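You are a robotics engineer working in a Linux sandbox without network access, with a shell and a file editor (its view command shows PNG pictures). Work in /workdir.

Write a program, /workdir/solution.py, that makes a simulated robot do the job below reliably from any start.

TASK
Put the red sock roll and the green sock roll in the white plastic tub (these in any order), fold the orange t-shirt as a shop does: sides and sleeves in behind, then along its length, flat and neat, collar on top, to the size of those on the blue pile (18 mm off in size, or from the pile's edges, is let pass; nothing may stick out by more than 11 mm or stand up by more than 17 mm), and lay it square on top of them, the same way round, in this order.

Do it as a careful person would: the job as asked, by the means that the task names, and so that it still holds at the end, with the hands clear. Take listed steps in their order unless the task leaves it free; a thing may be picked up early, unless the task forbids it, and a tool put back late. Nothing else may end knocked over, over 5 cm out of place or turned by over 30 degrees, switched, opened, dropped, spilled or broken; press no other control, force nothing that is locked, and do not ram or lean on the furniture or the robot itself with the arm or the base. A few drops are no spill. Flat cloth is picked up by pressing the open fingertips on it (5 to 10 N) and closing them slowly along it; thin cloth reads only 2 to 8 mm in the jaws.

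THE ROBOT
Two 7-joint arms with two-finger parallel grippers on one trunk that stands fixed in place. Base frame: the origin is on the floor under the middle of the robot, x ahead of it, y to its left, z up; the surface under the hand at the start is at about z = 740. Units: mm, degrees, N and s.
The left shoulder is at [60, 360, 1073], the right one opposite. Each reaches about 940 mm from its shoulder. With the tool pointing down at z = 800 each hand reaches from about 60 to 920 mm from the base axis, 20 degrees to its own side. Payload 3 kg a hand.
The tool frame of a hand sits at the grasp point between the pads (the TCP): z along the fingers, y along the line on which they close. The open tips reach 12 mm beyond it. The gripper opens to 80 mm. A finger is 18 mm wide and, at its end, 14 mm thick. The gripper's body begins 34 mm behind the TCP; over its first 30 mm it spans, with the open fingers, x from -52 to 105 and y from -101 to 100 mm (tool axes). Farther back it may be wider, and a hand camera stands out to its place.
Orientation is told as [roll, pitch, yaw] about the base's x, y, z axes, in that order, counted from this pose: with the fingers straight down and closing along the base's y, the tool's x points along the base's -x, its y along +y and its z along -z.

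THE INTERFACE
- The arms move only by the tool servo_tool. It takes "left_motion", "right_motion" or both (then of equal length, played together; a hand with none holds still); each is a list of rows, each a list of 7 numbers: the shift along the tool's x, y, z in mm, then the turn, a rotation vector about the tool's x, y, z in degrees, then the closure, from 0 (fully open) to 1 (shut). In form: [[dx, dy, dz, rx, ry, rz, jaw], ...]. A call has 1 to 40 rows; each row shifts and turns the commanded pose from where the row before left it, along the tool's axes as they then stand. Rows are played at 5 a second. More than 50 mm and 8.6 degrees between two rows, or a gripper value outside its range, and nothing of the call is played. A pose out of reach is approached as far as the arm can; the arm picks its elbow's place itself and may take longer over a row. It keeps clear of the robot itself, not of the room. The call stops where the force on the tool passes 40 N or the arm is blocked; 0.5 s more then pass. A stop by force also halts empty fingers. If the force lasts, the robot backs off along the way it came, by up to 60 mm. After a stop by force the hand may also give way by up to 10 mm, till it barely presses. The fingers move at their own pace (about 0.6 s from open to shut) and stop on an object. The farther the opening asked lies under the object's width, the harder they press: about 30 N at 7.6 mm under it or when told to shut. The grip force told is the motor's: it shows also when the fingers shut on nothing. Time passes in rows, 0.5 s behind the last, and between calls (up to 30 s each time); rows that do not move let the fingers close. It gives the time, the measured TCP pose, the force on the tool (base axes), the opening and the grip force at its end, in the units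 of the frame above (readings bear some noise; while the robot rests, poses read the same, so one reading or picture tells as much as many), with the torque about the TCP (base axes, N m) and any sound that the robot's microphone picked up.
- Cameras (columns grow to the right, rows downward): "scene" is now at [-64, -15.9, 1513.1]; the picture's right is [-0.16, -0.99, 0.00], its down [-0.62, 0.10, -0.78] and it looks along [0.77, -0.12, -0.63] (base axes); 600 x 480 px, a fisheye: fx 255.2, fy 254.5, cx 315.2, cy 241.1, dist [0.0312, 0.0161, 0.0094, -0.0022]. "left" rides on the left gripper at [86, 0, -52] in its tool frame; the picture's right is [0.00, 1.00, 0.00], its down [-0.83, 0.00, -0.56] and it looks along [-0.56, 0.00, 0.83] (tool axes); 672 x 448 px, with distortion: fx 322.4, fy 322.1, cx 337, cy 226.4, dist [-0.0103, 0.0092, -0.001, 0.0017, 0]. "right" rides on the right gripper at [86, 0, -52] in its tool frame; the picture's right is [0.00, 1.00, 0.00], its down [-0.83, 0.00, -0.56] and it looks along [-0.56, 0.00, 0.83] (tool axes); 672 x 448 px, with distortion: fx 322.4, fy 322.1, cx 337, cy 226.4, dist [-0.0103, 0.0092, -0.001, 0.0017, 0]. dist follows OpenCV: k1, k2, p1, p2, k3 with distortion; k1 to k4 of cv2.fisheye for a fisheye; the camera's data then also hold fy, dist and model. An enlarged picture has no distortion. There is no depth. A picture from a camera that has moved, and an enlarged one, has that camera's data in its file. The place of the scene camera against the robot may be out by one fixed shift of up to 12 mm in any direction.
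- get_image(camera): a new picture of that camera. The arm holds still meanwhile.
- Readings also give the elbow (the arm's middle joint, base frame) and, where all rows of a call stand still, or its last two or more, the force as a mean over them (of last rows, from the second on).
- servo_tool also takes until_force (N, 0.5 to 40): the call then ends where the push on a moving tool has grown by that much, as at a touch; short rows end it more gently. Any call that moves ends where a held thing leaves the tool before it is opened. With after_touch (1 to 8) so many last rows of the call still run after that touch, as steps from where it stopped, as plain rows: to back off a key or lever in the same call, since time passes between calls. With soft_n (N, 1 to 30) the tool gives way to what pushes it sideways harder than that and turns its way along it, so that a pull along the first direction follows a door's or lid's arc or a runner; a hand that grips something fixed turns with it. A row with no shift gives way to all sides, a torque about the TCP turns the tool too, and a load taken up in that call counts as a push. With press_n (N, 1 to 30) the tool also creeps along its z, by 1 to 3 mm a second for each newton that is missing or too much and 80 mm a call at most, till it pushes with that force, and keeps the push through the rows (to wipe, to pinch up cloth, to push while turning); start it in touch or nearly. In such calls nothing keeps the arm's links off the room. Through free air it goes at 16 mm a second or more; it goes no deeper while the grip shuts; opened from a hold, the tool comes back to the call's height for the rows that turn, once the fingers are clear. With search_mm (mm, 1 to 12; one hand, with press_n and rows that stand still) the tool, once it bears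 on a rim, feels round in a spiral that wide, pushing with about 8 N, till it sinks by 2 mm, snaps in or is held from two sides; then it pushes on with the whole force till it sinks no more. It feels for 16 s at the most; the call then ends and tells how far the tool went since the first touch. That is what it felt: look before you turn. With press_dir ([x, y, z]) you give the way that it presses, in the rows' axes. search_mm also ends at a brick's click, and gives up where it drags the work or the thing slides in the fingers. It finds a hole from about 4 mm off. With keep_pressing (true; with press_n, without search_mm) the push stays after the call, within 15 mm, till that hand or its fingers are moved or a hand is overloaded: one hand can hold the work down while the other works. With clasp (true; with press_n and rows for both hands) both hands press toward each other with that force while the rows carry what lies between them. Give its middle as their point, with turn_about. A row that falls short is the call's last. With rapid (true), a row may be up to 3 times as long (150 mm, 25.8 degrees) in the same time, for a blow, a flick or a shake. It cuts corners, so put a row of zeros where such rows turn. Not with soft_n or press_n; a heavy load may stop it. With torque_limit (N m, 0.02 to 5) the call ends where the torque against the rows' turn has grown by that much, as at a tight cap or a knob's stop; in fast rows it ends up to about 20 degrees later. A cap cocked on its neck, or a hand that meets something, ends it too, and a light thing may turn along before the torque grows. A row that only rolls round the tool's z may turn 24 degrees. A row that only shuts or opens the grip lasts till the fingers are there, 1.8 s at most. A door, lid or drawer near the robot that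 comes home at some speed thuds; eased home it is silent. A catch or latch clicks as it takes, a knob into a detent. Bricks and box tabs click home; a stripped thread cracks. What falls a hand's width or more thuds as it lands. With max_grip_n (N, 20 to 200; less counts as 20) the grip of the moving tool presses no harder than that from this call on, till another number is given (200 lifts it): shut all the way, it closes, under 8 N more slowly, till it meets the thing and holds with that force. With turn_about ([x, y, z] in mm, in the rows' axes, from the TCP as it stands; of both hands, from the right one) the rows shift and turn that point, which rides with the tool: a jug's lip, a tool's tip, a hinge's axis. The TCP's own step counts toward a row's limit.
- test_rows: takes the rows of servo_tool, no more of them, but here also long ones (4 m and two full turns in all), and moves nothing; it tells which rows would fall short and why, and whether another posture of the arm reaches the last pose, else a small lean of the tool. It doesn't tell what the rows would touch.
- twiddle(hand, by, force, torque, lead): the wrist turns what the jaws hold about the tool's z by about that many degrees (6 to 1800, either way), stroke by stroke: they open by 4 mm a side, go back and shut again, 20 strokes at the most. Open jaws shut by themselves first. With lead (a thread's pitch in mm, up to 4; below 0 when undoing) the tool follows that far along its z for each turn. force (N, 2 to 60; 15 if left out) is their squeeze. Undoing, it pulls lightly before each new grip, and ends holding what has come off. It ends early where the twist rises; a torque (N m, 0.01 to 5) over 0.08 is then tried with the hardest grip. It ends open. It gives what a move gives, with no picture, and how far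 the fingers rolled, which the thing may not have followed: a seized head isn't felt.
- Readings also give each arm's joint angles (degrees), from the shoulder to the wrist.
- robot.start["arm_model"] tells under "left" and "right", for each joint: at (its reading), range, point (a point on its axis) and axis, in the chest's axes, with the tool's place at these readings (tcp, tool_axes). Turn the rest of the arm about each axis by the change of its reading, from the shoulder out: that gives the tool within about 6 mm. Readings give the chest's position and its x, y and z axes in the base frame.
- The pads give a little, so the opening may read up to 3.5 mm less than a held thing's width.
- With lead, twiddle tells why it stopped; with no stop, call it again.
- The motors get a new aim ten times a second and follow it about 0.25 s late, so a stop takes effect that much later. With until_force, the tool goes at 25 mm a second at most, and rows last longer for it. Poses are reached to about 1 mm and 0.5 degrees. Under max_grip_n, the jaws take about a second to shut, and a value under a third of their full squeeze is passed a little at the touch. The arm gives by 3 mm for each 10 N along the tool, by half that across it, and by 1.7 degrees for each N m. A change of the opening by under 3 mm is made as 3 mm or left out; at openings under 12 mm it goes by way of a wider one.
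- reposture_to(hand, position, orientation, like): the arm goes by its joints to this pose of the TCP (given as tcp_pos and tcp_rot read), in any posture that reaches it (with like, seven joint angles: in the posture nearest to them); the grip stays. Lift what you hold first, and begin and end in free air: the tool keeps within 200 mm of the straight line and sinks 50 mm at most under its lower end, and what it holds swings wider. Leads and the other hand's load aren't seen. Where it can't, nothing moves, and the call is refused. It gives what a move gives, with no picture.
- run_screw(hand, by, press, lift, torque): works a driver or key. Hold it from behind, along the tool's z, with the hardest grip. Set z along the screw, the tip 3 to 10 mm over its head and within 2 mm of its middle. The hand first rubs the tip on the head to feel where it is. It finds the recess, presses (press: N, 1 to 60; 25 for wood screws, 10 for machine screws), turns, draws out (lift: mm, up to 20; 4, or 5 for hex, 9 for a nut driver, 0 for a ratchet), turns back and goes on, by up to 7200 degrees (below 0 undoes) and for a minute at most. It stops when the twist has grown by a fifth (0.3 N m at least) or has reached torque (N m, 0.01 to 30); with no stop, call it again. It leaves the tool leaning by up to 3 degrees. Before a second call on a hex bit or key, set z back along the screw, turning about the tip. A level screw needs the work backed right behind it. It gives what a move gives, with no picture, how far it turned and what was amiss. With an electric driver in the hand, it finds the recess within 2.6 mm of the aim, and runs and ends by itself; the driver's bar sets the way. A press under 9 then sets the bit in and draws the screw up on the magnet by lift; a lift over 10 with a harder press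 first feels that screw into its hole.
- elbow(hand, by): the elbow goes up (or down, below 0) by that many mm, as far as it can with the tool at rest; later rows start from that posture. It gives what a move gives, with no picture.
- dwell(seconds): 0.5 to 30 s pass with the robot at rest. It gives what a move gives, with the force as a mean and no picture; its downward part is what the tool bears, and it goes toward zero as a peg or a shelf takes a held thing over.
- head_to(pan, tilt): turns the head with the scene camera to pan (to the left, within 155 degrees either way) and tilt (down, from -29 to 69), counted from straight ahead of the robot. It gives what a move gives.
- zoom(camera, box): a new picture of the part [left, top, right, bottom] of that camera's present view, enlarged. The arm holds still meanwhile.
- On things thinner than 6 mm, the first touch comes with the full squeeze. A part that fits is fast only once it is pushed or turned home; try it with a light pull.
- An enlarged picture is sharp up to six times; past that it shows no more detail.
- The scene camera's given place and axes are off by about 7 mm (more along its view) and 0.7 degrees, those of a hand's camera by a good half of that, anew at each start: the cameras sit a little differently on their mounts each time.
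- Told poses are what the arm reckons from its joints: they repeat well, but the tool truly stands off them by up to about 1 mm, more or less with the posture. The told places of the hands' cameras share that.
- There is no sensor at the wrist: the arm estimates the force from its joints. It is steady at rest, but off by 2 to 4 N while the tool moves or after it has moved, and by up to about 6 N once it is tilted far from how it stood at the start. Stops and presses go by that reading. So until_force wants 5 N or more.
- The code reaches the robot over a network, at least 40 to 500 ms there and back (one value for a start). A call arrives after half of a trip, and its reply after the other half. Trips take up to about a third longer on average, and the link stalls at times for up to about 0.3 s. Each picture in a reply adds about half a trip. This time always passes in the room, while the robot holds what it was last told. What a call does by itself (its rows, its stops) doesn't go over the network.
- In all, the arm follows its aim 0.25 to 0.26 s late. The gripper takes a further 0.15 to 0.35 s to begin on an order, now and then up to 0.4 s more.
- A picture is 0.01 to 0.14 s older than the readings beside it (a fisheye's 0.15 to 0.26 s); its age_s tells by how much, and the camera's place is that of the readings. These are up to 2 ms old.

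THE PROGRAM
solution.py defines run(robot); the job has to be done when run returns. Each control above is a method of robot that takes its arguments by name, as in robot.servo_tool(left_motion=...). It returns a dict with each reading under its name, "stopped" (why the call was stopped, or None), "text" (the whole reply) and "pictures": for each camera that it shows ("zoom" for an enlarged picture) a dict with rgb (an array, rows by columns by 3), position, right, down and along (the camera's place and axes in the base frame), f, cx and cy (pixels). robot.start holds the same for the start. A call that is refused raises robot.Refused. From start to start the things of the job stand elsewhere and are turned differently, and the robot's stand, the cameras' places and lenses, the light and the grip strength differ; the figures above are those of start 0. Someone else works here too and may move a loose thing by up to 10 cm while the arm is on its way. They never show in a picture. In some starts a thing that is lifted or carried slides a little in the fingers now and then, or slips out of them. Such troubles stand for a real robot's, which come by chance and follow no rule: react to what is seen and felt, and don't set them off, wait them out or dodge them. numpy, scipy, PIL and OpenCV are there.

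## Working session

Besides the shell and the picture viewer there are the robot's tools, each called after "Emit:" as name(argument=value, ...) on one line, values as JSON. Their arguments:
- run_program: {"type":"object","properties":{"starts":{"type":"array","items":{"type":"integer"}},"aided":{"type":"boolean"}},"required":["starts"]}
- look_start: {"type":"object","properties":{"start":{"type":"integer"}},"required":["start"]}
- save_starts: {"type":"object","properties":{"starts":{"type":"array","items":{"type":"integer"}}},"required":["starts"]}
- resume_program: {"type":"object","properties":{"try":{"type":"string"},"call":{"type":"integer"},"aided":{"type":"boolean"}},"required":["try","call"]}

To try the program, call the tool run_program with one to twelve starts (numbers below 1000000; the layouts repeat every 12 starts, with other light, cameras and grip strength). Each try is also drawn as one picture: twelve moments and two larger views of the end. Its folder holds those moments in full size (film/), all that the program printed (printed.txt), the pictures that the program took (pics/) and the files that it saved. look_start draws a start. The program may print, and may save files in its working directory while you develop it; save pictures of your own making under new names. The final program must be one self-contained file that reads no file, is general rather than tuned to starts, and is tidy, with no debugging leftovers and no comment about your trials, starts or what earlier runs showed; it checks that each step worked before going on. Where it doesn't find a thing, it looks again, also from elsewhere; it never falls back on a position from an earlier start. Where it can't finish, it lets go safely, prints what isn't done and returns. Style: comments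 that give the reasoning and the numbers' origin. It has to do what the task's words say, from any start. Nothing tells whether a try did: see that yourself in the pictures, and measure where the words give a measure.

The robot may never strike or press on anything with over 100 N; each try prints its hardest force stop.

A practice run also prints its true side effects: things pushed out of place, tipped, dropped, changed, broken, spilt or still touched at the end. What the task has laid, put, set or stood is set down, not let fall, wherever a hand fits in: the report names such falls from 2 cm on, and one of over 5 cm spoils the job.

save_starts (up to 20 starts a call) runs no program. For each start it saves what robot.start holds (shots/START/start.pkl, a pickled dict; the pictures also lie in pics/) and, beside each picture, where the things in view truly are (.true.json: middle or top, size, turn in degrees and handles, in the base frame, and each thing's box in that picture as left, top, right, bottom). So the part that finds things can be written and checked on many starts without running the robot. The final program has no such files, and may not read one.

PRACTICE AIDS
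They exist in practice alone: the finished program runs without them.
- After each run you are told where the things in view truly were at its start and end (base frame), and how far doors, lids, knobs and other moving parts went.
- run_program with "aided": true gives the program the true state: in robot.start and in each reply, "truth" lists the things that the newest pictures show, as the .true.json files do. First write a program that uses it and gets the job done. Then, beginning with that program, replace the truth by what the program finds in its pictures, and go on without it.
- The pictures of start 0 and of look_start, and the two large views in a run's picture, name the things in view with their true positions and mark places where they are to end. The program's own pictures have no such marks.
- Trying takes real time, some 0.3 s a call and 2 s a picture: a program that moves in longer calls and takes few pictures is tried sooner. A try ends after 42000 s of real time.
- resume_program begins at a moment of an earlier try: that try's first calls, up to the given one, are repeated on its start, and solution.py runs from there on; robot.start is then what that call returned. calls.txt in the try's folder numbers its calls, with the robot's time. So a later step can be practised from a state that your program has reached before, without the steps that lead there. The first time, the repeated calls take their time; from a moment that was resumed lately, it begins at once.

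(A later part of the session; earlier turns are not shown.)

```bash
cd /workdir && cat src/f_outline.py; cat fake.py; cat kin.py | head -80
```

```text
# ---------------------------------------------------------------- the shirt's outline
# Points of the flat shirt are given as (aside, down): mm from its middle line and from the line
# through the collar's tips. The figures are measured on pictures of the shirt lying flat.

NECK = [(0, 18), (30, 13), (57, 0), (69, 11)]
SHOULDER = [(152, 44), (215, 80)]
CUFF = [(273, 127), (222, 212)]
HALF_WIDTH, LENGTH = 180.0, 485.0


def mirrored(points):
    return [(-aside, down) for aside, down in reversed(points)]


# Stretches of the outline, all running round the shirt the same way, for the side with aside > 0.
TOP_PART = mirrored(NECK[1:]) + NECK + SHOULDER
SLEEVE_PART = NECK + SHOULDER + CUFF
HEM_PART = [(HALF_WIDTH, LENGTH - 140), (HALF_WIDTH, LENGTH), (HALF_WIDTH - 170, LENGTH)]


class Lie:
    """How a flat part of the shirt lies: where its pattern's origin is, and the bearing of "down"."""

    def __init__(self, origin, turn, misfit=0.0):
        self.origin, self.turn, self.misfit = np.asarray(origin, float), turn, misfit

    def at(self, points):
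        points = np.asarray(points, float)
        return self.origin + points[..., 1:] * heading(self.turn) - points[..., :1] * across(heading(self.turn))

    def pattern(self, points):
        d = np.asarray(points, float) - self.origin
        return np.stack([-d @ across(heading(self.turn)), d @ heading(self.turn)], -1)


class Sight:
    """The shirt as one picture shows it on the level plane at height z."""

    def __init__(self, picture, z, front):
        self.picture, self.z = picture, z
        found = patches(opened(plan(picture, z, coloured(picture, "orange")) > 0.5, 3), 2500.0)
        if not found:
            raise Trouble("the shirt is not in view")
        self.mask = found[0]
        self.points = points_of(self.mask)
        # Where the cloth hangs over the table's edge or leaves the picture, its outline tells nothing.
        shown = plan(picture, z, unhidden(picture).astype(np.float32)) > 0.9
        self.known = (cv2.erode(shown.astype(np.uint8), np.ones((5, 5))) > 0) & (PLAN_X[:, None] > front)
        depth = [cv2.distanceTransform(m.astype(np.uint8), cv2.DIST_L2, 5) for m in (~self.mask, self.mask)]
        self.outside = GRID * (depth[0] - depth[1] + self.mask - 0.5)
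        contours = cv2.findContours(self.mask.astype(np.uint8), cv2.RETR_EXTERNAL, cv2.CHAIN_APPROX_NONE)[0]
        columns, rows = max(contours, key=len)[:, 0].T
        self.rim = to_base(rows, columns)[self.known[rows, columns]]

    def _errors(self, points, wanted, order):
        """By how much points are farther out of the cloth than wanted. Unseen ones count as 6 mm."""
        columns, rows = np.moveaxis(to_plan(points), -1, 0)
        error = map_coordinates(self.outside, [rows, columns], order=order, mode="nearest") - wanted
        return np.where(map_coordinates(self.known, [rows, columns], order=0), error, 6.0)

    def fit(self, part, side, turn, leeway):
        """The lie at which a stretch of the pattern, on that side (1 or -1), best follows the outline.

        Probes 4 mm inside and outside of the stretch are tried all along the outline and at all
        turns within the leeway, and the best tries are refined. The misfit is their mean error in mm.
        """
        corners = np.array(part, float)
        run = np.r_[0.0, np.cumsum(np.linalg.norm(np.diff(corners, axis=0), axis=1))]
        line = np.stack([np.interp(np.arange(0.0, run[-1], 8.0), run, c) for c in corners.T], 1)
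        step = np.gradient(line, axis=0)
        outward = np.c_[step[:, 1], -step[:, 0]] / np.linalg.norm(step, axis=1)[:, None]
        probes = np.vstack([line + 4 * outward, line - 4 * outward]) * (side, 1)
        wanted = np.repeat([4.0, -4.0], len(line))
        anchor = line[len(line) // 4] * (side, 1)
        tries = []
        for angle in np.arange(turn - leeway, turn + leeway + 1, 5.0):
            shape = Lie((0, 0), angle).at(probes - anchor)
            cost = np.minimum(np.abs(self._errors(self.rim[::3, None] + shape, wanted, 0)), 12).mean(1)
            tries.append((cost.min(), *self.rim[::3][cost.argmin()], angle))
        lies = []
        for _, *guess in sorted(tries)[:3]:
            best = least_squares(lambda g: self._errors(Lie(g[:2], g[2]).at(probes - anchor), wanted, 1), guess,
                                 loss="cauchy", f_scale=2.0, x_scale=(1, 1, 0.4), max_nfev=20)
            lies.append(Lie(Lie(best.x[:2], best.x[2]).at(-anchor), best.x[2], np.minimum(np.abs(best.fun), 12).mean()))
        return min(lies, key=lambda lie: lie.misfit)

    def tip(self, direction):
        """The shirt's farthest point that way, and the direction from it into the cloth."""
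        reach = self.points @ direction
        tip = self.points[reach > reach.max() - 3].mean(0)
        return tip, unit(self.points[np.linalg.norm(self.points - tip, axis=1) < 45].mean(0) - tip)

    def edge(self, lie, side, begin, end):
        """How far aside, at those two distances down, the straight line along one long edge runs."""
        aside, down = lie.pattern(self.points).T
        steps = np.arange(begin, end, 10.0)
        bands = [(d + 5, (side * aside[(down >= d) & (down < d + 10)]).max()) for d in steps if ((down >= d) & (down < d + 10)).any()]
        if len(bands) < 5:
            raise Trouble("the shirt is not where its outline said")
        at, reach = np.array(bands).T
        line = least_squares(lambda k: np.interp(at, (begin, end), k) - reach, [np.median(reach)] * 2, loss="cauchy", f_scale=2.0)
        return side * line.x

    def ends(self, lie, aside):
        """How far down the cloth begins and ends on the line that far aside."""
        across_line, down = lie.pattern(self.points).T
        down = down[np.abs(across_line - aside) < 4]
        if len(down) < 100:
            raise Trouble("the shirt is not where its outline said")
        return np.percentile(down, [0.2, 99.8]) + (-GRID / 2, GRID / 2)

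    def sides(self, box):
        """How far the cloth reaches from the box's middle along each of its four sides, in bands of 10 mm.

        The corners, which are round, are left out.
        """
        along, aside = box.local(self.points)
        profiles = []
        for out, by, size in ((along, aside, box.width), (aside, along, box.length), (-along, aside, box.width), (-aside, along, box.length)):
            bands = np.linspace(25 - size / 2, size / 2 - 25, 18)
            profiles.append([out[np.abs(by - band) < 6].max(initial=0.0) + GRID / 2 for band in bands])
        return np.array(profiles)

    def ring(self, lie):
        """How much darker than the cloth beside it the seam is that only the front's collar has.

        That seam follows an ellipse 67 mm wide and 70 mm deep. It is sought within 8 mm of there,
        on the near side only, since a folded sleeve may lie on the other.
        """
        light = np.log(cv2.GaussianBlur(self.picture["rgb"][..., 1].astype(np.float32), (0, 0), 0.5) + 3)
        angles = np.radians(np.arange(-62.0, 0.0, 1.0))
        shifts = np.mgrid[-8:9:1.0, -3:14:1.0].reshape(2, -1).T[:, None]

        def along(grown):
            flat = lie.at(shifts + np.c_[(67 + grown) * np.sin(angles), (70 + grown) * np.cos(angles)])
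            columns, rows = project(self.picture, np.dstack([flat, np.full(flat.shape[:2], self.z)]))
            return map_coordinates(light, [rows, columns], order=1, mode="nearest")

        return np.clip((along(-4.0) + along(9.0)) / 2 - along(0.0), -0.1, 0.1).mean(1).max()
"""kinematic stand-in for the robot, with drawn pictures: checks code paths and reach only"""
import sys, glob, pickle, numpy as np, cv2, kin
from scipy.spatial.transform import Rotation as Rot
from layouts import L
def load(tail):
    g={}; src=''.join(open(f).read() for f in sorted(glob.glob('/workdir/src/[a-y]_*.py')))+(open('/workdir/src/starts.py').read()+open(tail).read() if tail else '')
    open('/tmp/sol.py','w').write(src); exec(compile(src,'/tmp/sol.py','exec'),g); return g
DOWN=np.diag([-1.,1,-1])
class Fake:
    class Refused(Exception): pass
    def __init__(s,g,n,ik=True):
        s.g=g; s.start=pickle.load(open(f'/workdir/shots/{n}/start.pkl','rb')); s.ik=ik
        s.p={h:np.array(s.start[h+'_tcp_pos'],float) for h in('left','right')}; s.R={h:DOWN.copy() for h in s.p}; s.w={h:80. for h in s.p}; s.q={h:None for h in s.p}
        B=g['Box']; l=dict(L[n]); l.setdefault('pile',(678,-334,-90))
        s.box={'pile':B(l['pile'][:2],l['pile'][2]+90,226,205,781),'basket':B(l['basket'][:2],l['basket'][2]+90,310,234,800),'tub':B(l['tub'][:2],l['tub'][2],182,129,785)}
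        s.edge=l['pile'][1]+910; s.shirt=s.box['basket'].middle+np.array([[-90,-70],[90,-70],[90,70],[-90,70]]); s.z=780; s.t=0; s.grip=4.0
    def reply(s):
        r={'stopped':None,'text':'','time':s.t}
        for h in s.p:
            r[h+'_tcp_pos']=s.p[h].copy(); r[h+'_tcp_rot']=Rot.from_matrix(s.R[h]@DOWN).as_euler('xyz',degrees=True); r[h+'_width']=s.w[h]; r[h+'_ft_force']=[0,0,0]; r[h+'_elbow']=[0,0,0]
        return r
    def servo_tool(s,left_motion=None,right_motion=None,**k):
        M={h:m for h,m in(('left',left_motion),('right',right_motion)) if m}; n=len(next(iter(M.values()))); assert n<=40 and all(len(m)==n for m in M.values())
        for i in range(n):
            for h,m in M.items():
                r=np.array(m[i]); assert np.linalg.norm(r[:3])<=50 and np.linalg.norm(r[3:6])<=8.6,(h,r)
                s.p[h]=s.p[h]+s.R[h]@r[:3]; s.R[h]=s.R[h]@Rot.from_rotvec(r[3:6],degrees=True).as_matrix(); s.w[h]=max(80*(1-r[6]),s.grip)
                if s.ik and np.abs(r[:6]).max()>0.01:
                    s.q[h],e,a,_=kin.ik(h,s.p[h],s.R[h],s.q[h],it=22)
                    if e>3 or a>2: print('  !! IK',h,np.round(s.p[h]),np.round(Rot.from_matrix(s.R[h]@DOWN).as_euler('xyz',degrees=True)),'err %.0f %.0f'%(e,a),np.round(s.q[h]))
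                P=s.p[h]+s.g['BODY']@s.R[h].T
                c=min([P[P[:,0]>520,2].min(initial=999)-740]+[np.maximum(b.gap(P),P[:,2]-b.top).min() for b in s.box.values()])
                if c<3: print('  !! body',h,np.round(s.p[h]),'%.0f'%c)
            d=np.linalg.norm(s.p['left']-s.p['right'])
            if d<250 and not getattr(s,'close',0): print('  !! hands %.0f'%d,np.round(s.p['left']),np.round(s.p['right']))
        s.t+=n*0.2+1.0
        return s.reply()
    def elbow(s,**k): return s.reply()
    def reposture_to(s,hand,position,orientation,like):
        s.p[hand]=np.array(position); s.R[hand]=Rot.from_euler('xyz',orientation,degrees=True).as_matrix()@DOWN
        s.q[hand],e,a,_=kin.ik(hand,s.p[hand],s.R[hand],like)
        if e>3 or a>2: print('  !! reposture',hand,np.round(position),e,a)
        s.t+=3; return s.reply()
    def get_image(s,camera):
        R=s.R[camera]; pic=dict(position=s.p[camera]+R@[86,0,-52],right=R@[0,1,0],down=R@[-.829,0,-.559],along=R@[-.559,0,.829],f=322.,cx=337.,cy=226.)
        im=np.full((448,672,3),60,np.uint8)
        def poly(P,z,c):
            P=np.asarray(P,float); P=np.vstack([np.linspace(a,b,12) for a,b in zip(P,np.roll(P,-1,0))]); Q=np.c_[P,np.full(len(P),z)]
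            Q=Q[(Q-pic['position'])@pic['along']>20]
            if len(Q)>2: cv2.fillPoly(im,[np.round(np.clip(np.stack(s.g['project'](pic,Q),1),-5000,5000)*16).astype(np.int32)],c,cv2.LINE_AA,4)
        poly([[530,s.edge],[1370,s.edge],[1370,s.edge-1200],[530,s.edge-1200]],740,(160,128,92))
        for n,c in(('pile',(70,92,122)),('basket',(130,128,120)),('tub',(190,188,176))):
            for z in np.linspace(745,s.box[n].top,5): poly(s.box[n].corners(),z,c)
        poly(s.shirt,s.z,(210,143,66)); pic['rgb']=im; s.last=im
        return dict(s.reply(),pictures={camera:pic})
def stage(g,f):
    half=g['NECK']+g['SHOULDER']+g['CUFF']+[(187,200),(180,260),(180,g['LENGTH'])]; full=np.array(half+g['mirrored'](half),float); Lie=g['Lie']
    def after(name,fn,before=None):
        old=g[name]
        def new(*a,**k):
            print('>>',name,'t=%.0f'%f.t)
            if before: before(*a)
            r=old(*a,**k); fn(*a); return r
        g[name]=new
    def put(P,z=743): f.shirt=P; f.z=z
    g['mount_errors']=lambda p:{h:np.zeros(6) for h in f.p}; g['put_socks_away']=lambda c:c.find('tub','right')
    y=f.box['basket'].middle[1]-117
    oc=g['carry']
    def carry(cell,*l,**k):
        if f.z==780: put(np.array([[650,y-330],[740,y-200],[700,y-60],[580,y-100]]))
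        return oc(cell,*l,**k)
    g['carry']=carry
    after('take_end',lambda *a:0,lambda *a:put(np.array([[690,130],[700,-50],[600,-200],[590,0]])))
    after('lay_diagonal',lambda c,y:put(Lie((612,y-142),38).at(full)))
    after('spread',lambda c,lead,fur:put(Lie((745,c.lane-257),88).at(np.clip(full,(-999,0),(130,999))) if lead else Lie((808,c.lane-250),95).at(np.clip(full,(-999,0),(107,999)))))
    strip=lambda y:put(Lie((653,y),90).at(np.clip(full,(-105,0),(105,999))))
    after('fold_near_side',lambda c,*a:strip(c.hem-485))
    after('see_collar',lambda *a:0,lambda *a:strip(12))
    after('fold_in_half',lambda c,*a:(put(g['Box']((653,132),90,240,206,0).corners(),754),setattr(f,'close',0)),lambda *a:setattr(f,'close',1))
    after('left_behind',lambda *a:0,lambda *a:put(g['Box']((653,200),90,240,206,0).corners(),754))
    after('turn_onto_pile',lambda *a:(put(f.box['pile'].corners(),795),setattr(f,'close',0)),lambda *a:setattr(f,'close',1))
    g['Sight'].ring=lambda s,lie:0.08 if lie.turn<92 or lie.turn>150 else 0.0; g['peek']=lambda *a:0
    g['_CELL']=[]; oi=g['Cell'].__init__
    g['Cell'].__init__=lambda s,r:(oi(s,r),g['_CELL'].append(s))[0]; g['socks_in_tub']=lambda *a:[1,2]
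    sl=g['Cell'].push
    def push(self,name,hand,contact,places):
        goal=places[-1]; print('>> push',name,np.round(goal.middle),'%.0f'%goal.turn,'t=%.0f'%f.t); full=name; name=name.split()[-1]
        keep=f.box.pop(name); fd=self.find
        def find(*a): 
            if name=='pile' and f.z>790: f.shirt=keep.moved(goal.middle,goal.turn).corners()
            f.box[name]=keep.moved(goal.middle,goal.turn); del self.find; return fd(*a)
        self.find=find; return sl(self,full,hand,contact,places)
    g['Cell'].push=push
if __name__=='__main__':
    np.set_printoptions(precision=1,suppress=True,linewidth=200)
    for n in map(int,sys.argv[2:]):
        print('=====',n); g=load(sys.argv[1] if sys.argv[1]!='-' else None); f=Fake(g,n); stage(g,f)
        try: g['run'](f)
        except KeyError as e: print('KeyError',e); cv2.imwrite('/workdir/view/m.png',f.last[...,::-1])
        print('t=%.0f'%f.t)
"""offline arm model for choosing poses"""
import pickle, numpy as np
from scipy.spatial.transform import Rotation as Rot
M = pickle.load(open('/workdir/shots/0/start.pkl','rb'))['arm_model']
DOWN = np.diag([-1.0, 1.0, -1.0])
def att(r=0,p=0,y=0): return Rot.from_euler('xyz',[r,p,y],degrees=True).as_matrix()@DOWN
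def rod(a,t):
    K=np.array([[0,-a[2],a[1]],[a[2],0,-a[0]],[-a[1],a[0],0]]);return np.eye(3)+np.sin(t)*K+(1-np.cos(t))*K@K
def fk(h,q):
    m=M[h];R=np.eye(3);t=np.array([0,0,1073.]);P=[];A=[]
    for i in range(7):
        a=np.array(m['axis'][i]);a/=np.linalg.norm(a);p=np.array(m['point'][i])
        P.append(R@p+t);A.append(R@a)
        S=rod(a,np.radians(q[i]-m['at'][i]));t=t+R@(p-S@p);R=R@S
    return R@np.array(m['tcp'])+t,R@np.array(m['tool_axes']).T,np.array(P),np.array(A)
def ik(h,p,R,q=None,it=60):
    m=M[h];q=np.array(m['at'] if q is None else q,float);lo,hi=np.array(m['range']).T
    home=np.array([0,10,0,115,0,65,q[6]])
    for k in range(it):
        x,S,P,A=fk(h,q);e=np.r_[(p-x)/300,Rot.from_matrix(R@S.T).as_rotvec()]
        J=np.vstack([np.cross(A,x-P).T/300,A.T]);Ji=J.T@np.linalg.inv(J@J.T+1e-3*np.eye(6))
        n=np.linalg.norm(e);e=e*min(1,0.4/(n+1e-9))
        d=np.degrees(Ji@e)
        if k<it-15: d+=(np.eye(7)-Ji@J)@(0.1*(home-q)*np.array([.2,0,1,0,.3,0,0])+np.maximum(0,lo+20-q)*.5-np.maximum(0,q-hi+20)*.5)
        q=np.clip(q+d,lo,hi)
    x,S,P,A=fk(h,q)
    return q,np.linalg.norm(p-x),np.degrees(np.linalg.norm(Rot.from_matrix(R@S.T).as_rotvec())),P
def show(h,p,rpy,q=None):
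    R=att(*rpy) if len(np.shape(rpy))==1 else rpy
    q,e,a,P=ik(h,np.array(p,float),R,q)
    print(h,p,rpy if len(np.shape(rpy))==1 else '','q',np.round(q).astype(int),'err %.0f %.0f'%(e,a),'elbow',np.round(P[3]),'wrist',np.round(P[4]),'d %.0f'%np.linalg.norm(P[4]-P[0]))
    return q
```

```bash
cd /workdir && sed -n '/^def brush/,/^$/p' src/x16.py; cat t_clash.py; cat t_p.py; cat src/spy.py; cat ed.py; cat layouts.py
```

```text
def brush(cell, box, level):
    lie = Lie(box.middle, box.turn)
    for aside in (-45, 45):
        a, b = (pose(lie.at((aside, d)), level + 17, box.turn, OPEN) for d in (-80, 85))
        cell.arms.go({"right": changed(a, z=level + 70)}, {"right": a, "speed": 16}, {"right": b, "speed": 25}, {"right": changed(b, z=level + 70), "speed": 25})

import re,glob,numpy as np,kin
def pts(h,q):
    x,S,P,A=kin.fk(h,q)
    z=S[:,2]; 
    return dict(elb=P[3],wr=P[4],w7=P[6]+A[6]*((P[5]-P[6])@A[6]),fl=x-z*100,tcp=x,cam=x+S@[95,0,-60],b1=x+S@[0,90,-60],b2=x+S@[0,-90,-60],sh=P[0])
def seg(a,b,c,d):
    t=np.linspace(0,1,25)[:,None]; A=a+(b-a)*t; B=c+(d-c)*t
    return np.linalg.norm(A[:,None]-B[None],axis=2).min()
SEG=[('up','sh','elb'),('fore','elb','wr'),('wrist','wr','w7'),('neck','w7','fl'),('body','b1','b2'),('cam','fl','cam')]
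def rep(ql,qr):
    L,R=pts('left',ql),pts('right',qr)
    o=sorted((seg(L[a],L[b],R[c],R[d]),n,m) for n,a,b in SEG for m,c,d in SEG)
    return ' '.join('%s-%s %.0f'%(n,m,d) for d,n,m in o[:5])
if __name__=='__main__':
  for f in sorted(glob.glob('runs/019_start*/log.txt')+glob.glob('runs/020_start*/log.txt')):
    ql=qr=None
    for l in open(f):
        a=re.search(r' L\[.*?q\[(.*?)\]',l); b=re.search(r' R\[.*?q\[(.*?)\]',l)
        if a: ql=np.array(a[1].split(),float)
        if b: qr=np.array(b[1].split(),float)
        if (a or b) and ql is not None and qr is not None and ('other arm' in l or ('press_n' in l and '020' in f)):
            print(f[5:16],l.split()[0],'BLOCK' if 'other arm' in l else '     ',rep(ql,qr))
import fake,sys,numpy as np
np.set_printoptions(precision=1,suppress=True,linewidth=200)
g=fake.load(sys.argv[1]); f=fake.Fake(g,int(sys.argv[2])); f.close=1
r0=f.reply
f.reply=lambda:dict(r0(),**{h+'_joint angles':f.q[h] if f.q[h] is not None else [0]*7 for h in('left','right')})
g['run'](f); print(f.t)


import time as _time, json as _json
_LOG = open("log.txt", "a"); _ST = open("state.jsonl", "a")
def print(*a):
    _LOG.write(" ".join(str(x) for x in a) + "\n"); _LOG.flush()
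np.set_printoptions(precision=1, suppress=True, linewidth=200)
PEEK = globals().get("PEEK", False)
_CELL = []
_init = Cell.__init__
def _init2(self, robot):
    _init(self, robot); _CELL.append(self)
Cell.__init__ = _init2
def _box(b): return [list(map(float, b.middle)), float(b.turn), float(b.length), float(b.width), float(b.top)]
def _dump(n):
    if _CELL:
        c = _CELL[-1]
        _ST.write(_json.dumps(dict(n=n, errors={h: list(map(float, e)) for h, e in c.errors.items()}, boxes={k: _box(b) for k, b in c.boxes.items()},
            home={k: _box(b) for k, b in getattr(c, "home", {}).items()}, front=None if c.front is None else float(c.front), left_edge=float(min(c.left_edge, 9999)), lane=float(getattr(c, "lane", 0) or 0), hem=float(c.hem or 0),
            yaw={h: float(v) for h, v in c.arms.yaw.items()}, opening={h: float(v) for h, v in c.arms.opening.items()})) + "\n"); _ST.flush()
def restore(robot, s):
    c = Cell(robot); c.errors = {h: np.array(e) for h, e in s["errors"].items()}; c.boxes = {k: Box(*b) for k, b in s["boxes"].items()}
    c.home = {k: Box(*b) for k, b in s["home"].items()}; c.front = c.arms.front = s["front"]; c.left_edge = s.get("left_edge", 9999); c.lane = s["lane"]; c.hem = s["hem"]; c.arms.yaw = s["yaw"]; c.arms.opening = s["opening"]
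    robot._n = s["n"]
    return c
def peek(cell, box=(165, 70, 465, 370)):
    cell.robot.zoom(camera="scene", box=list(box))
class Spy:
    def __init__(self, robot):
        self._r = robot; self.start = robot.start; self.Refused = robot.Refused; self._t = robot.start["time"]; self._n = 0; self._w = _time.time()
    def __getattr__(self, name):
        def call(**k):
            _dump(self._n)
            r = getattr(self._r, name)(**k); self._n += 1
            s = "  #%d %s t=%.1f(+%.1f) w=%.0f" % (self._n, name[:5], r.get("time", self._t), r.get("time", self._t) - self._t, _time.time() - self._w); self._t = r.get("time", self._t)
            if name == "servo_tool":
                s += " %dr " % len(k.get("left_motion") or k.get("right_motion")) + " ".join(n for n in k if "motion" not in n)
                for h in HANDS:
                    if h + "_motion" in k:
                        s += " %s%s%s w%.1f F%s" % (h[0].upper(), np.round(r[h + "_tcp_pos"]).astype(int), np.round(r[h + "_tcp_rot"]).astype(int), r[h + "_width"], np.round(r[h + "_ft_force"]).astype(int)) + " e%s" % np.round(r[h + "_elbow"]).astype(int) + (" q%s" % np.round(r[h + "_joint angles"]).astype(int) if abs(r["left_tcp_pos"][1] - r["right_tcp_pos"][1]) < 100 else "")
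                s += " " + " ".join(l[:170] for l in r["text"].split("\n") if not l.startswith(("time", "left_", "right_", "chest", "head", "left joints", "right joints", "truth", "stops so far")))
            elif name in ("elbow", "reposture_to"):
                h = k["hand"]; s += " %s %s%s e%s q%s " % (h, np.round(r[h + "_tcp_pos"]).astype(int), np.round(r[h + "_tcp_rot"]).astype(int), np.round(r[h + "_elbow"]).astype(int), np.round(r[h + "_joint angles"]).astype(int))
                s += " ".join(l[:170] for l in r["text"].split("\n") if not l.startswith(("time", "left_", "right_", "chest", "head", "left joints", "right joints", "truth", "stops so far")))
            elif name in ("get_image", "zoom"):
                s += " " + k["camera"]
                for t in r.get("truth") or []:
                    if "orange" in t.get("name", "") and t["lies_open"] != 0.19: s += " TRUTH %s top %d open %.2f" % (np.array(t["own_corners"] + [t["neck"]]).astype(int).tolist(), t["top_z"], t["lies_open"]) + (" CORNERS %s" % np.array(t["corners"]).astype(int).tolist() if t["lies_open"] < 0.65 else "")
                    if "blue" in t.get("name", "") and t["centre"][2] > 765: s += " BLUE %s %s" % (t["centre"][:2], t["yaw"])
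            print(s)
            if PEEK and name == "servo_tool" and not set(k) & {"press_n"} and any(0.8 < r[h + "_width"] < 14 and r[h + "_tcp_pos"][2] > 880 for h in HANDS):
                self.zoom(camera="scene", box=[165, 70, 465, 370])
            return r
        return call
_run = run
def run(robot):
    spy = Spy(robot)
    try:
        if robot.start['time'] == 0 and globals().get("HEAD", True): spy.head_to(pan=3, tilt=35)
        _run(spy)
    except Exception:
        import traceback; print(traceback.format_exc()); raise
    finally:
        _dump(spy._n)
def sub(p,a,b):
    s=open(p).read(); assert s.count(a)==1,(p,a,s.count(a)); open(p,'w').write(s.replace(a,b))
import json, numpy as np
key={'red sock roll':'red','green sock roll':'green','tub':'tub','basket':'basket','pile':'blue'}
L={}
for s in range(12):
    T=[]
    for cam in ('scene','left','right'): T+=json.load(open(f'/workdir/shots/{s}/pics/000_{cam}.true.json'))['things']
    L[s]={}
    for n,k in key.items():
        t=sorted([t for t in T if k in t['name']],key=lambda t:-t.get('centre',t.get('top'))[2])
        if t: L[s][n]=(*t[0].get('centre',t[0].get('top'))[:2],t[0]['yaw'])
    if s==0: T0=T
if __name__=='__main__':
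    for t in T0[:8]: print(json.dumps(t)[:500])
    for s in L: print(s,' '.join('%s %s'%(n[:3],np.round(v).astype(int).tolist()) for n,v in L[s].items()))
```

```bash
cd /workdir && for n in 1 2 3 4 5 7 8 9 10 11; do echo "== $n"; sed -n '/^strip/,/^stacked/p' runs/024_start$n/log.txt | grep -E "press_n|stopped|blocked|out of reach|refus" | grep -v "elbow t=" | sed 's/CORNERS.*//' | cut -c1-420; done; grep -n "^  #164" runs/024_start11/log.txt
```

```text
== 1
  #119 servo t=303.6(+3.0) w=4613 8r press_n L[742 292 755][   3    0 -179] w5.0 F[ 0 -2  7] e[ 356  367 1211] q[  -4   51   11   92   -9   38 -169] R[565 293 758][ -3 -34   2] w4.0 F[ 0 -3  9] e[ 230  -81 1081] q[ 61  74  -9  52 -34  43  81] 
  #152 servo t=378.8(+3.3) w=5468 8r press_n L[578  20 758][  3 -27  -6] w4.2 F[ 2  2 11] e[ 260  178 1256] q[ 48  42 -19 116 -60   4  91] R[763  31 760][  -3    7 -171] w5.9 F[-1  0  8] e[ 356 -225 1097] q[  21   72   15   53  -18   49 -153] 
  #169 servo t=420.3(+7.1) w=6374 8r press_n L[595  11 760][  3 -27  -5] w8.0 F[ 0 -2  9] e[ 266  179 1250] q[ 46  43 -17 113 -55   7  86] R[779  34 763][  -3   14 -171] w7.6 F[0 1 8] e[ 365 -244 1087] q[  14   74   27   53  -36   45 -147] 
== 2
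  #109 servo t=286.2(+7.1) w=4446 8r press_n L[742 276 756][   3    0 -179] w8.0 F[1 0 8] e[ 356  361 1210] q[  -3   51   11   92   -9   38 -168] R[569 278 759][ -3 -24   1] w3.6 F[ 0 -5  9] e[ 250  -94 1087] q[ 54  73   0  51 -30  47  72] 
  #142 servo t=372.6(+7.2) w=5852 8r press_n L[578  42 760][  4 -27  -5] w4.4 F[ 2 -1 11] e[ 259  182 1261] q[ 48  41 -21 117 -64   3  94] R[765  44 761][  -3   11 -170] w8.4 F[-1  0  8] e[ 355 -222 1099] q[  22   71   15   55  -20   44 -152] 
== 3
  #112 servo t=270.0(+2.6) w=4207 8r press_n L[738 280 755][   3    0 -178] w4.4 F[-2 -2  6] e[ 355  366 1213] q[  -4   50   12   93  -10   37 -167] R[564 278 758][ -3 -24   2] w3.6 F[-1 -2  8] e[ 249  -94 1094] q[ 54  72   1  53 -31  46  73] 
  #145 servo t=344.8(+4.9) w=5265 8r press_n L[574  43 758][  3 -27  -5] w8.8 F[ 1 -1  8] e[ 259  181 1260] q[ 49  41 -22 118 -65   2  96] R[768  39 761][  -4   11 -171] w9.9 F[0 1 9] e[ 355 -223 1099] q[  21   71   14   55  -19   44 -152] 
== 4
  #110 servo t=280.9(+3.2) w=4601 8r press_n L[743 274 756][   3    0 -179] w3.6 F[2 0 8] e[ 357  362 1209] q[  -4   51   12   92  -10   38 -168] R[569 276 758][ -3 -24   2] w3.6 F[ 0 -1  9] e[ 250  -95 1091] q[ 54  72   0  53 -30  46  72] 
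  #143 servo t=354.9(+7.1) w=5689 8r press_n L[582  23 759][  3 -27  -3] w4.0 F[ 2  4 10] e[ 261  180 1256] q[ 47  42 -18 115 -61   5  93] R[770  40 760][  -3   12 -169] w8.0 F[1 2 9] e[ 356 -224 1097] q[  21   72   15   55  -20   44 -154] 
== 5
  #109 servo t=272.3(+7.0) w=4732 8r press_n L[738 281 755][   4    0 -178] w8.5 F[ 1 -1  8] e[ 355  367 1212] q[  -5   50   12   93  -10   38 -168] R[565 279 758][ -3 -24   2] w3.7 F[-2 -2  9] e[ 249  -94 1090] q[ 54  72   1  52 -31  47  73] 
  #142 servo t=341.9(+3.8) w=5607 8r press_n L[567  32 758][  3 -27  -7] w4.8 F[-2  2  7] e[ 260  183 1262] q[ 47  41 -19 117 -70   3  98] R[757  23 760][  -3    4 -172] w6.5 F[-1  0  8] e[ 355 -223 1102] q[  22   71   12   54  -12   51 -156] 
== 7
  #132 servo t=356.1(+7.1) w=6000 8r press_n L[742 282 756][   3    0 -177] w7.8 F[ 0 -1 10] e[ 355  347 1213] q[   1   50    6   92   -2   37 -170] R[568 283 757][ -4 -26   4] w4.3 F[-1  0  8] e[ 247  -92 1084] q[ 55  73  -1  51 -31  46  72] 
  #165 servo t=437.4(+7.1) w=7006 8r press_n L[568  47 759][  4 -27  -6] w7.4 F[ 1  0 10] e[ 255  180 1264] q[ 50  41 -23 119 -69   2  98] R[764  38 759][  -3   10 -171] w7.4 F[0 2 8] e[ 355 -222 1099] q[  22   71   14   55  -18   46 -152] 
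== 8
  #118 servo t=277.1(+3.6) w=4403 8r press_n L[744 299 755][   3    0 -179] w5.6 F[-3  1  9] e[ 356  371 1210] q[  -5   51   11   92   -9   38 -170] R[569 298 759][ -3 -36   2] w5.0 F[ 2 -3 12] e[ 230  -81 1069] q[ 61  76 -10  48 -33  43  81] 
  #151 servo t=349.5(+7.0) w=5535 8r press_n L[577  51 760][  3 -27  -8] w7.4 F[-2  1  8] e[ 259  181 1260] q[ 49  41 -24 118 -67  -1  94] R[763  46 761][  -3   10 -173] w8.7 F[-1  1  8] e[ 353 -217 1096] q[  23   72   14   54  -18   46 -150] 
== 9
  #113 servo t=308.3(+3.9) w=4785 8r press_n L[747 258 755][   3    0 -179] w5.5 F[1 0 8] e[ 360  356 1203] q[  -3   52   12   90  -10   39 -166] R[571 274 757][ -3 -22   2] w3.9 F[-1 -2  9] e[ 253  -97 1089] q[ 54  73   1  52 -28  48  70] 
  #146 servo t=394.9(+7.2) w=6222 8r press_n L[600  43 760][  3 -27  -6] w5.1 F[-2  2  8] e[ 267  183 1253] q[ 47  43 -21 115 -57   2  86] R[782  49 762][  -3   18 -171] w9.0 F[-1  2  9] e[ 373 -275 1039] q[   2   90   65   51  -84   56 -134] the right forearm leant on something, up to 7 N
  #147 servo t=396.2(+1.3) w=6295 6r  L[600  44 764][  3 -27  -6] w5.1 F[0 1 1] e[ 267  186 1256] q[ 46  42 -20 116 -57   2  85] R[781  48 764][  -3   18 -171] w7.4 F[0 0 1] e[ 374 -276 1042] q[   2   89   65   51  -84   56 -134] stopped in row 3 (left hand): the arm was blocked (arm near the other arm); the commanded pose is now the measured one
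The shirt is taken up again: a move with the shirt was cut short: stopped in row 3 (left hand): the arm was blocked (arm near the other arm); the commanded pose is now the measured one
  #172 servo t=445.2(+3.4) w=6786 8r press_n R[637  38 758][ 0  0 88] w5.5 F[-1  1  7] e[ 328 -222 1198] 
== 10
  #118 servo t=313.8(+4.1) w=4988 8r press_n L[740 307 756][   4    0 -178] w4.7 F[3 1 7] e[ 354  375 1213] q[  -6   50   11   93   -8   37 -170] R[565 303 759][ -3 -35   3] w5.1 F[ 0 -1  9] e[ 230  -81 1066] q[ 61  77  -8  47 -34  45  80] 
  #151 servo t=388.4(+3.8) w=5987 8r press_n L[583  58 759][  3 -27  -5] w6.6 F[ 0  4 10] e[ 260  181 1259] q[ 49  42 -24 118 -65   0  94] R[769  54 763][  -3   15 -171] w7.4 F[-2  2  7] e[ 354 -221 1098] q[  21   72   16   56  -26   40 -148] 
== 11
  #132 servo t=353.4(+4.0) w=4916 8r press_n L[747 263 756][   3    0 -180] w4.9 F[-2  0  9] e[ 359  358 1205] q[  -3   52   12   90  -10   39 -167] R[568 270 758][ -3 -21   1] w4.1 F[-2  1  7] e[ 254  -98 1093] q[ 53  72   2  53 -28  48  71] 
  #164 servo t=426.0(+2.9) w=5698 9r  L[564  67 796][  3 -27  -6] w67.7 F[0 2 1] e[ 245  210 1296] q[ 46  33 -21 124 -66   3  92] R[762  58 790][  -3   17 -171] w67.9 F[-1  0  0] e[ 363 -248 1119] q[  13   69   29   62  -44   41 -138] left hand out of reach, approached as far as the arm can: row 7 (row 7: the arm would meet the other arm; short by 9.0 mm and 0.0 degrees)
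The shirt is taken up again: a move was cut short: out of reach
  #176 servo t=451.9(+2.0) w=5772 17r  R[ 658 -125  763][ 0 22 99] w79.7 F[-3  1 -2] e[ 332 -268 1229] stopped in row 6 (right hand): the force on the tool passed its limit at 40 N (the readings are from after the stop); the commanded pose is now the measured one
  #177 servo t=453.2(+1.3) w=5776 13r  R[ 658 -142  764][ 0 22 99] w79.7 F[-1  1  0] e[ 331 -275 1235] stopped in row 3 (right hand): the force on the tool passed its limit at 40 N (the readings are from after the stop); the commanded pose is now the measured one
  #194 servo t=493.2(+3.6) w=6110 8r press_n R[651  33 756][ 0  0 99] w2.2 F[-3  2  6] e[ 333 -224 1189] 
  #196 servo t=500.0(+4.5) w=6397 10r press_n R[651  34 756][ 0  0 99] w2.2 F[-4 -1  8] e[ 333 -224 1189] 
  #198 servo t=510.8(+8.7) w=6762 10r press_n R[651  34 756][ 0  0 99] w2.9 F[-2  2  8] e[ 334 -224 1189] 
  #203 servo t=532.0(+4.7) w=7105 8r press_n L[710  25 756][  0   0 -85] w3.6 F[-2  2  8] e[ 357  260 1166] 
  #215 servo t=571.9(+3.7) w=7741 8r press_n R[747  59 754][ -6   0 110] w3.1 F[-3  3  8] e[ 346 -202 1083] 
180:  #164 servo t=426.0(+2.9) w=5698 9r  L[564  67 796][  3 -27  -6] w67.7 F[0 2 1] e[ 245  210 1296] q[ 46  33 -21 124 -66   3  92] R[762  58 790][  -3   17 -171] w67.9 F[-1  0  0] e[ 363 -248 1119] q[  13   69   29   62  -44   41 -138] left hand out of reach, approached as far as the arm can: row 7 (row 7: the arm would meet the other arm; short by 9.0 mm and 0.0 degrees)
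```

```bash
cd /workdir && grep -c "^strip" runs/022_start*/log.txt; grep -h "^strip" runs/022_start*/log.txt | cut -c1-120; sed -n 1,22p src/x16.py; python3 hm2.py 022 0 1 2 3
```

```text
runs/022_start0/log.txt:1
runs/022_start1/log.txt:1
runs/022_start10/log.txt:1
runs/022_start11/log.txt:1
runs/022_start2/log.txt:1
runs/022_start3/log.txt:1
runs/022_start4/log.txt:1
runs/022_start5/log.txt:1
runs/022_start6/log.txt:0
runs/022_start7/log.txt:1
runs/022_start8/log.txt:0
runs/022_start9/log.txt:1
strip [[660.8 135.5] 91.6 489x222] [-109.0, -107.0] [104.0, 106.0] [213.0, 214.0] 484.039 [3.0, 1.0, 0.0, 0.0, -1.0, -1.
strip [[655.1 133.7] 90.9 489x221] [-106.0, -109.0] [109.0, 107.0] [215.0, 216.0] 483.426 [2.0, 1.0, 1.0, 1.0, -1.0, 0.0
strip [[658.6 130.7] 91.4 489x226] [-110.0, -106.0] [108.0, 106.0] [218.0, 212.0] 487.496 [-0.0, -1.0, 0.0, -0.0, 1.0, 0
strip [[656.5 123.4] 90.9 490x226] [-109.0, -104.0] [111.0, 108.0] [220.0, 212.0] 484.074 [1.0, -1.0, 1.0, 0.0, -0.0, -1
strip [[657.2 123. ] 90.0 490x219] [-104.0, -105.0] [107.0, 105.0] [211.0, 209.0] 481.5 [2.0, 2.0, 1.0, 0.0, 0.0, 0.0, 0
strip [[654.6 132.1] 91.2 495x222] [-103.0, -110.0] [107.0, 108.0] [210.0, 218.0] 481.086 [6.0, 2.0, 2.0, 1.0, -1.0, -1.
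strip [[652.2 140.6] 92.8 501x227] [-113.0, -96.0] [109.0, 113.0] [221.0, 209.0] 482.726 [4.0, 4.0, 0.0, 1.0, 0.0, -1.0,
strip [[654.4 135.4] 91.3 492x220] [-106.0, -108.0] [108.0, 106.0] [214.0, 215.0] 483.895 [-0.0, 1.0, 0.0, 0.0, -0.0, -1
strip [[656.5 131.3] 90.8 497x221] [-109.0, -108.0] [100.0, 105.0] [209.0, 213.0] 485.046 [3.0, 4.0, 1.0, 0.0, -1.0, -0.
strip [[659.  133.2] 91.5 493x225] [-110.0, -110.0] [109.0, 107.0] [219.0, 217.0] 483.831 [3.0, 1.0, 1.0, 0.0, -0.0, -1.

import time as _t
def note(what, *a):
    print(what, *[("[%s %.1f m%.1f]" % (x.origin, x.turn, x.misfit)) if isinstance(x, Lie) else "[%s %.1f %.0fx%.0f]" % (x.middle, x.turn, x.length, x.width) if isinstance(x, Box) else str(np.round(np.array(x, float), 3 if np.size(x) == 1 else 0).tolist()) for x in a])

def which(robot):
    return min(STARTS, key=lambda n: np.linalg.norm(np.array(STARTS[n]) - np.r_[robot.start["left_tcp_pos"], robot.start["right_tcp_pos"]]))

def side_views(cell, hand, middle, top):
    cell.travel(**{hand: pose(middle + (-150, 0), top + 80, 0, OPEN, (22, 0))}); cell.picture(hand)
    print("sides")

def stereo(cell, hand, box, level):
    pictures = [cell.view_down(hand, box.middle + d, level + 40) for d in ((-35, -40), (30, -40), (0, 40))]
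    inner = Box(box.middle, box.turn, box.length - 16, box.width - 16, 0)
    H, flat = relief(pictures, inner, level)
    H = cv2.medianBlur((H + 10).astype(np.uint8), 11).astype(float) - 10
    S = cv2.GaussianBlur(H, (0, 0), 3)
    k = np.unravel_index(np.argmax(S), S.shape)
    note("stereo", box, np.percentile(H, [10, 50, 80, 95, 99.5]), S.max(), flat[k], box.local(flat[k]))
    return flat[k], S.max()
```

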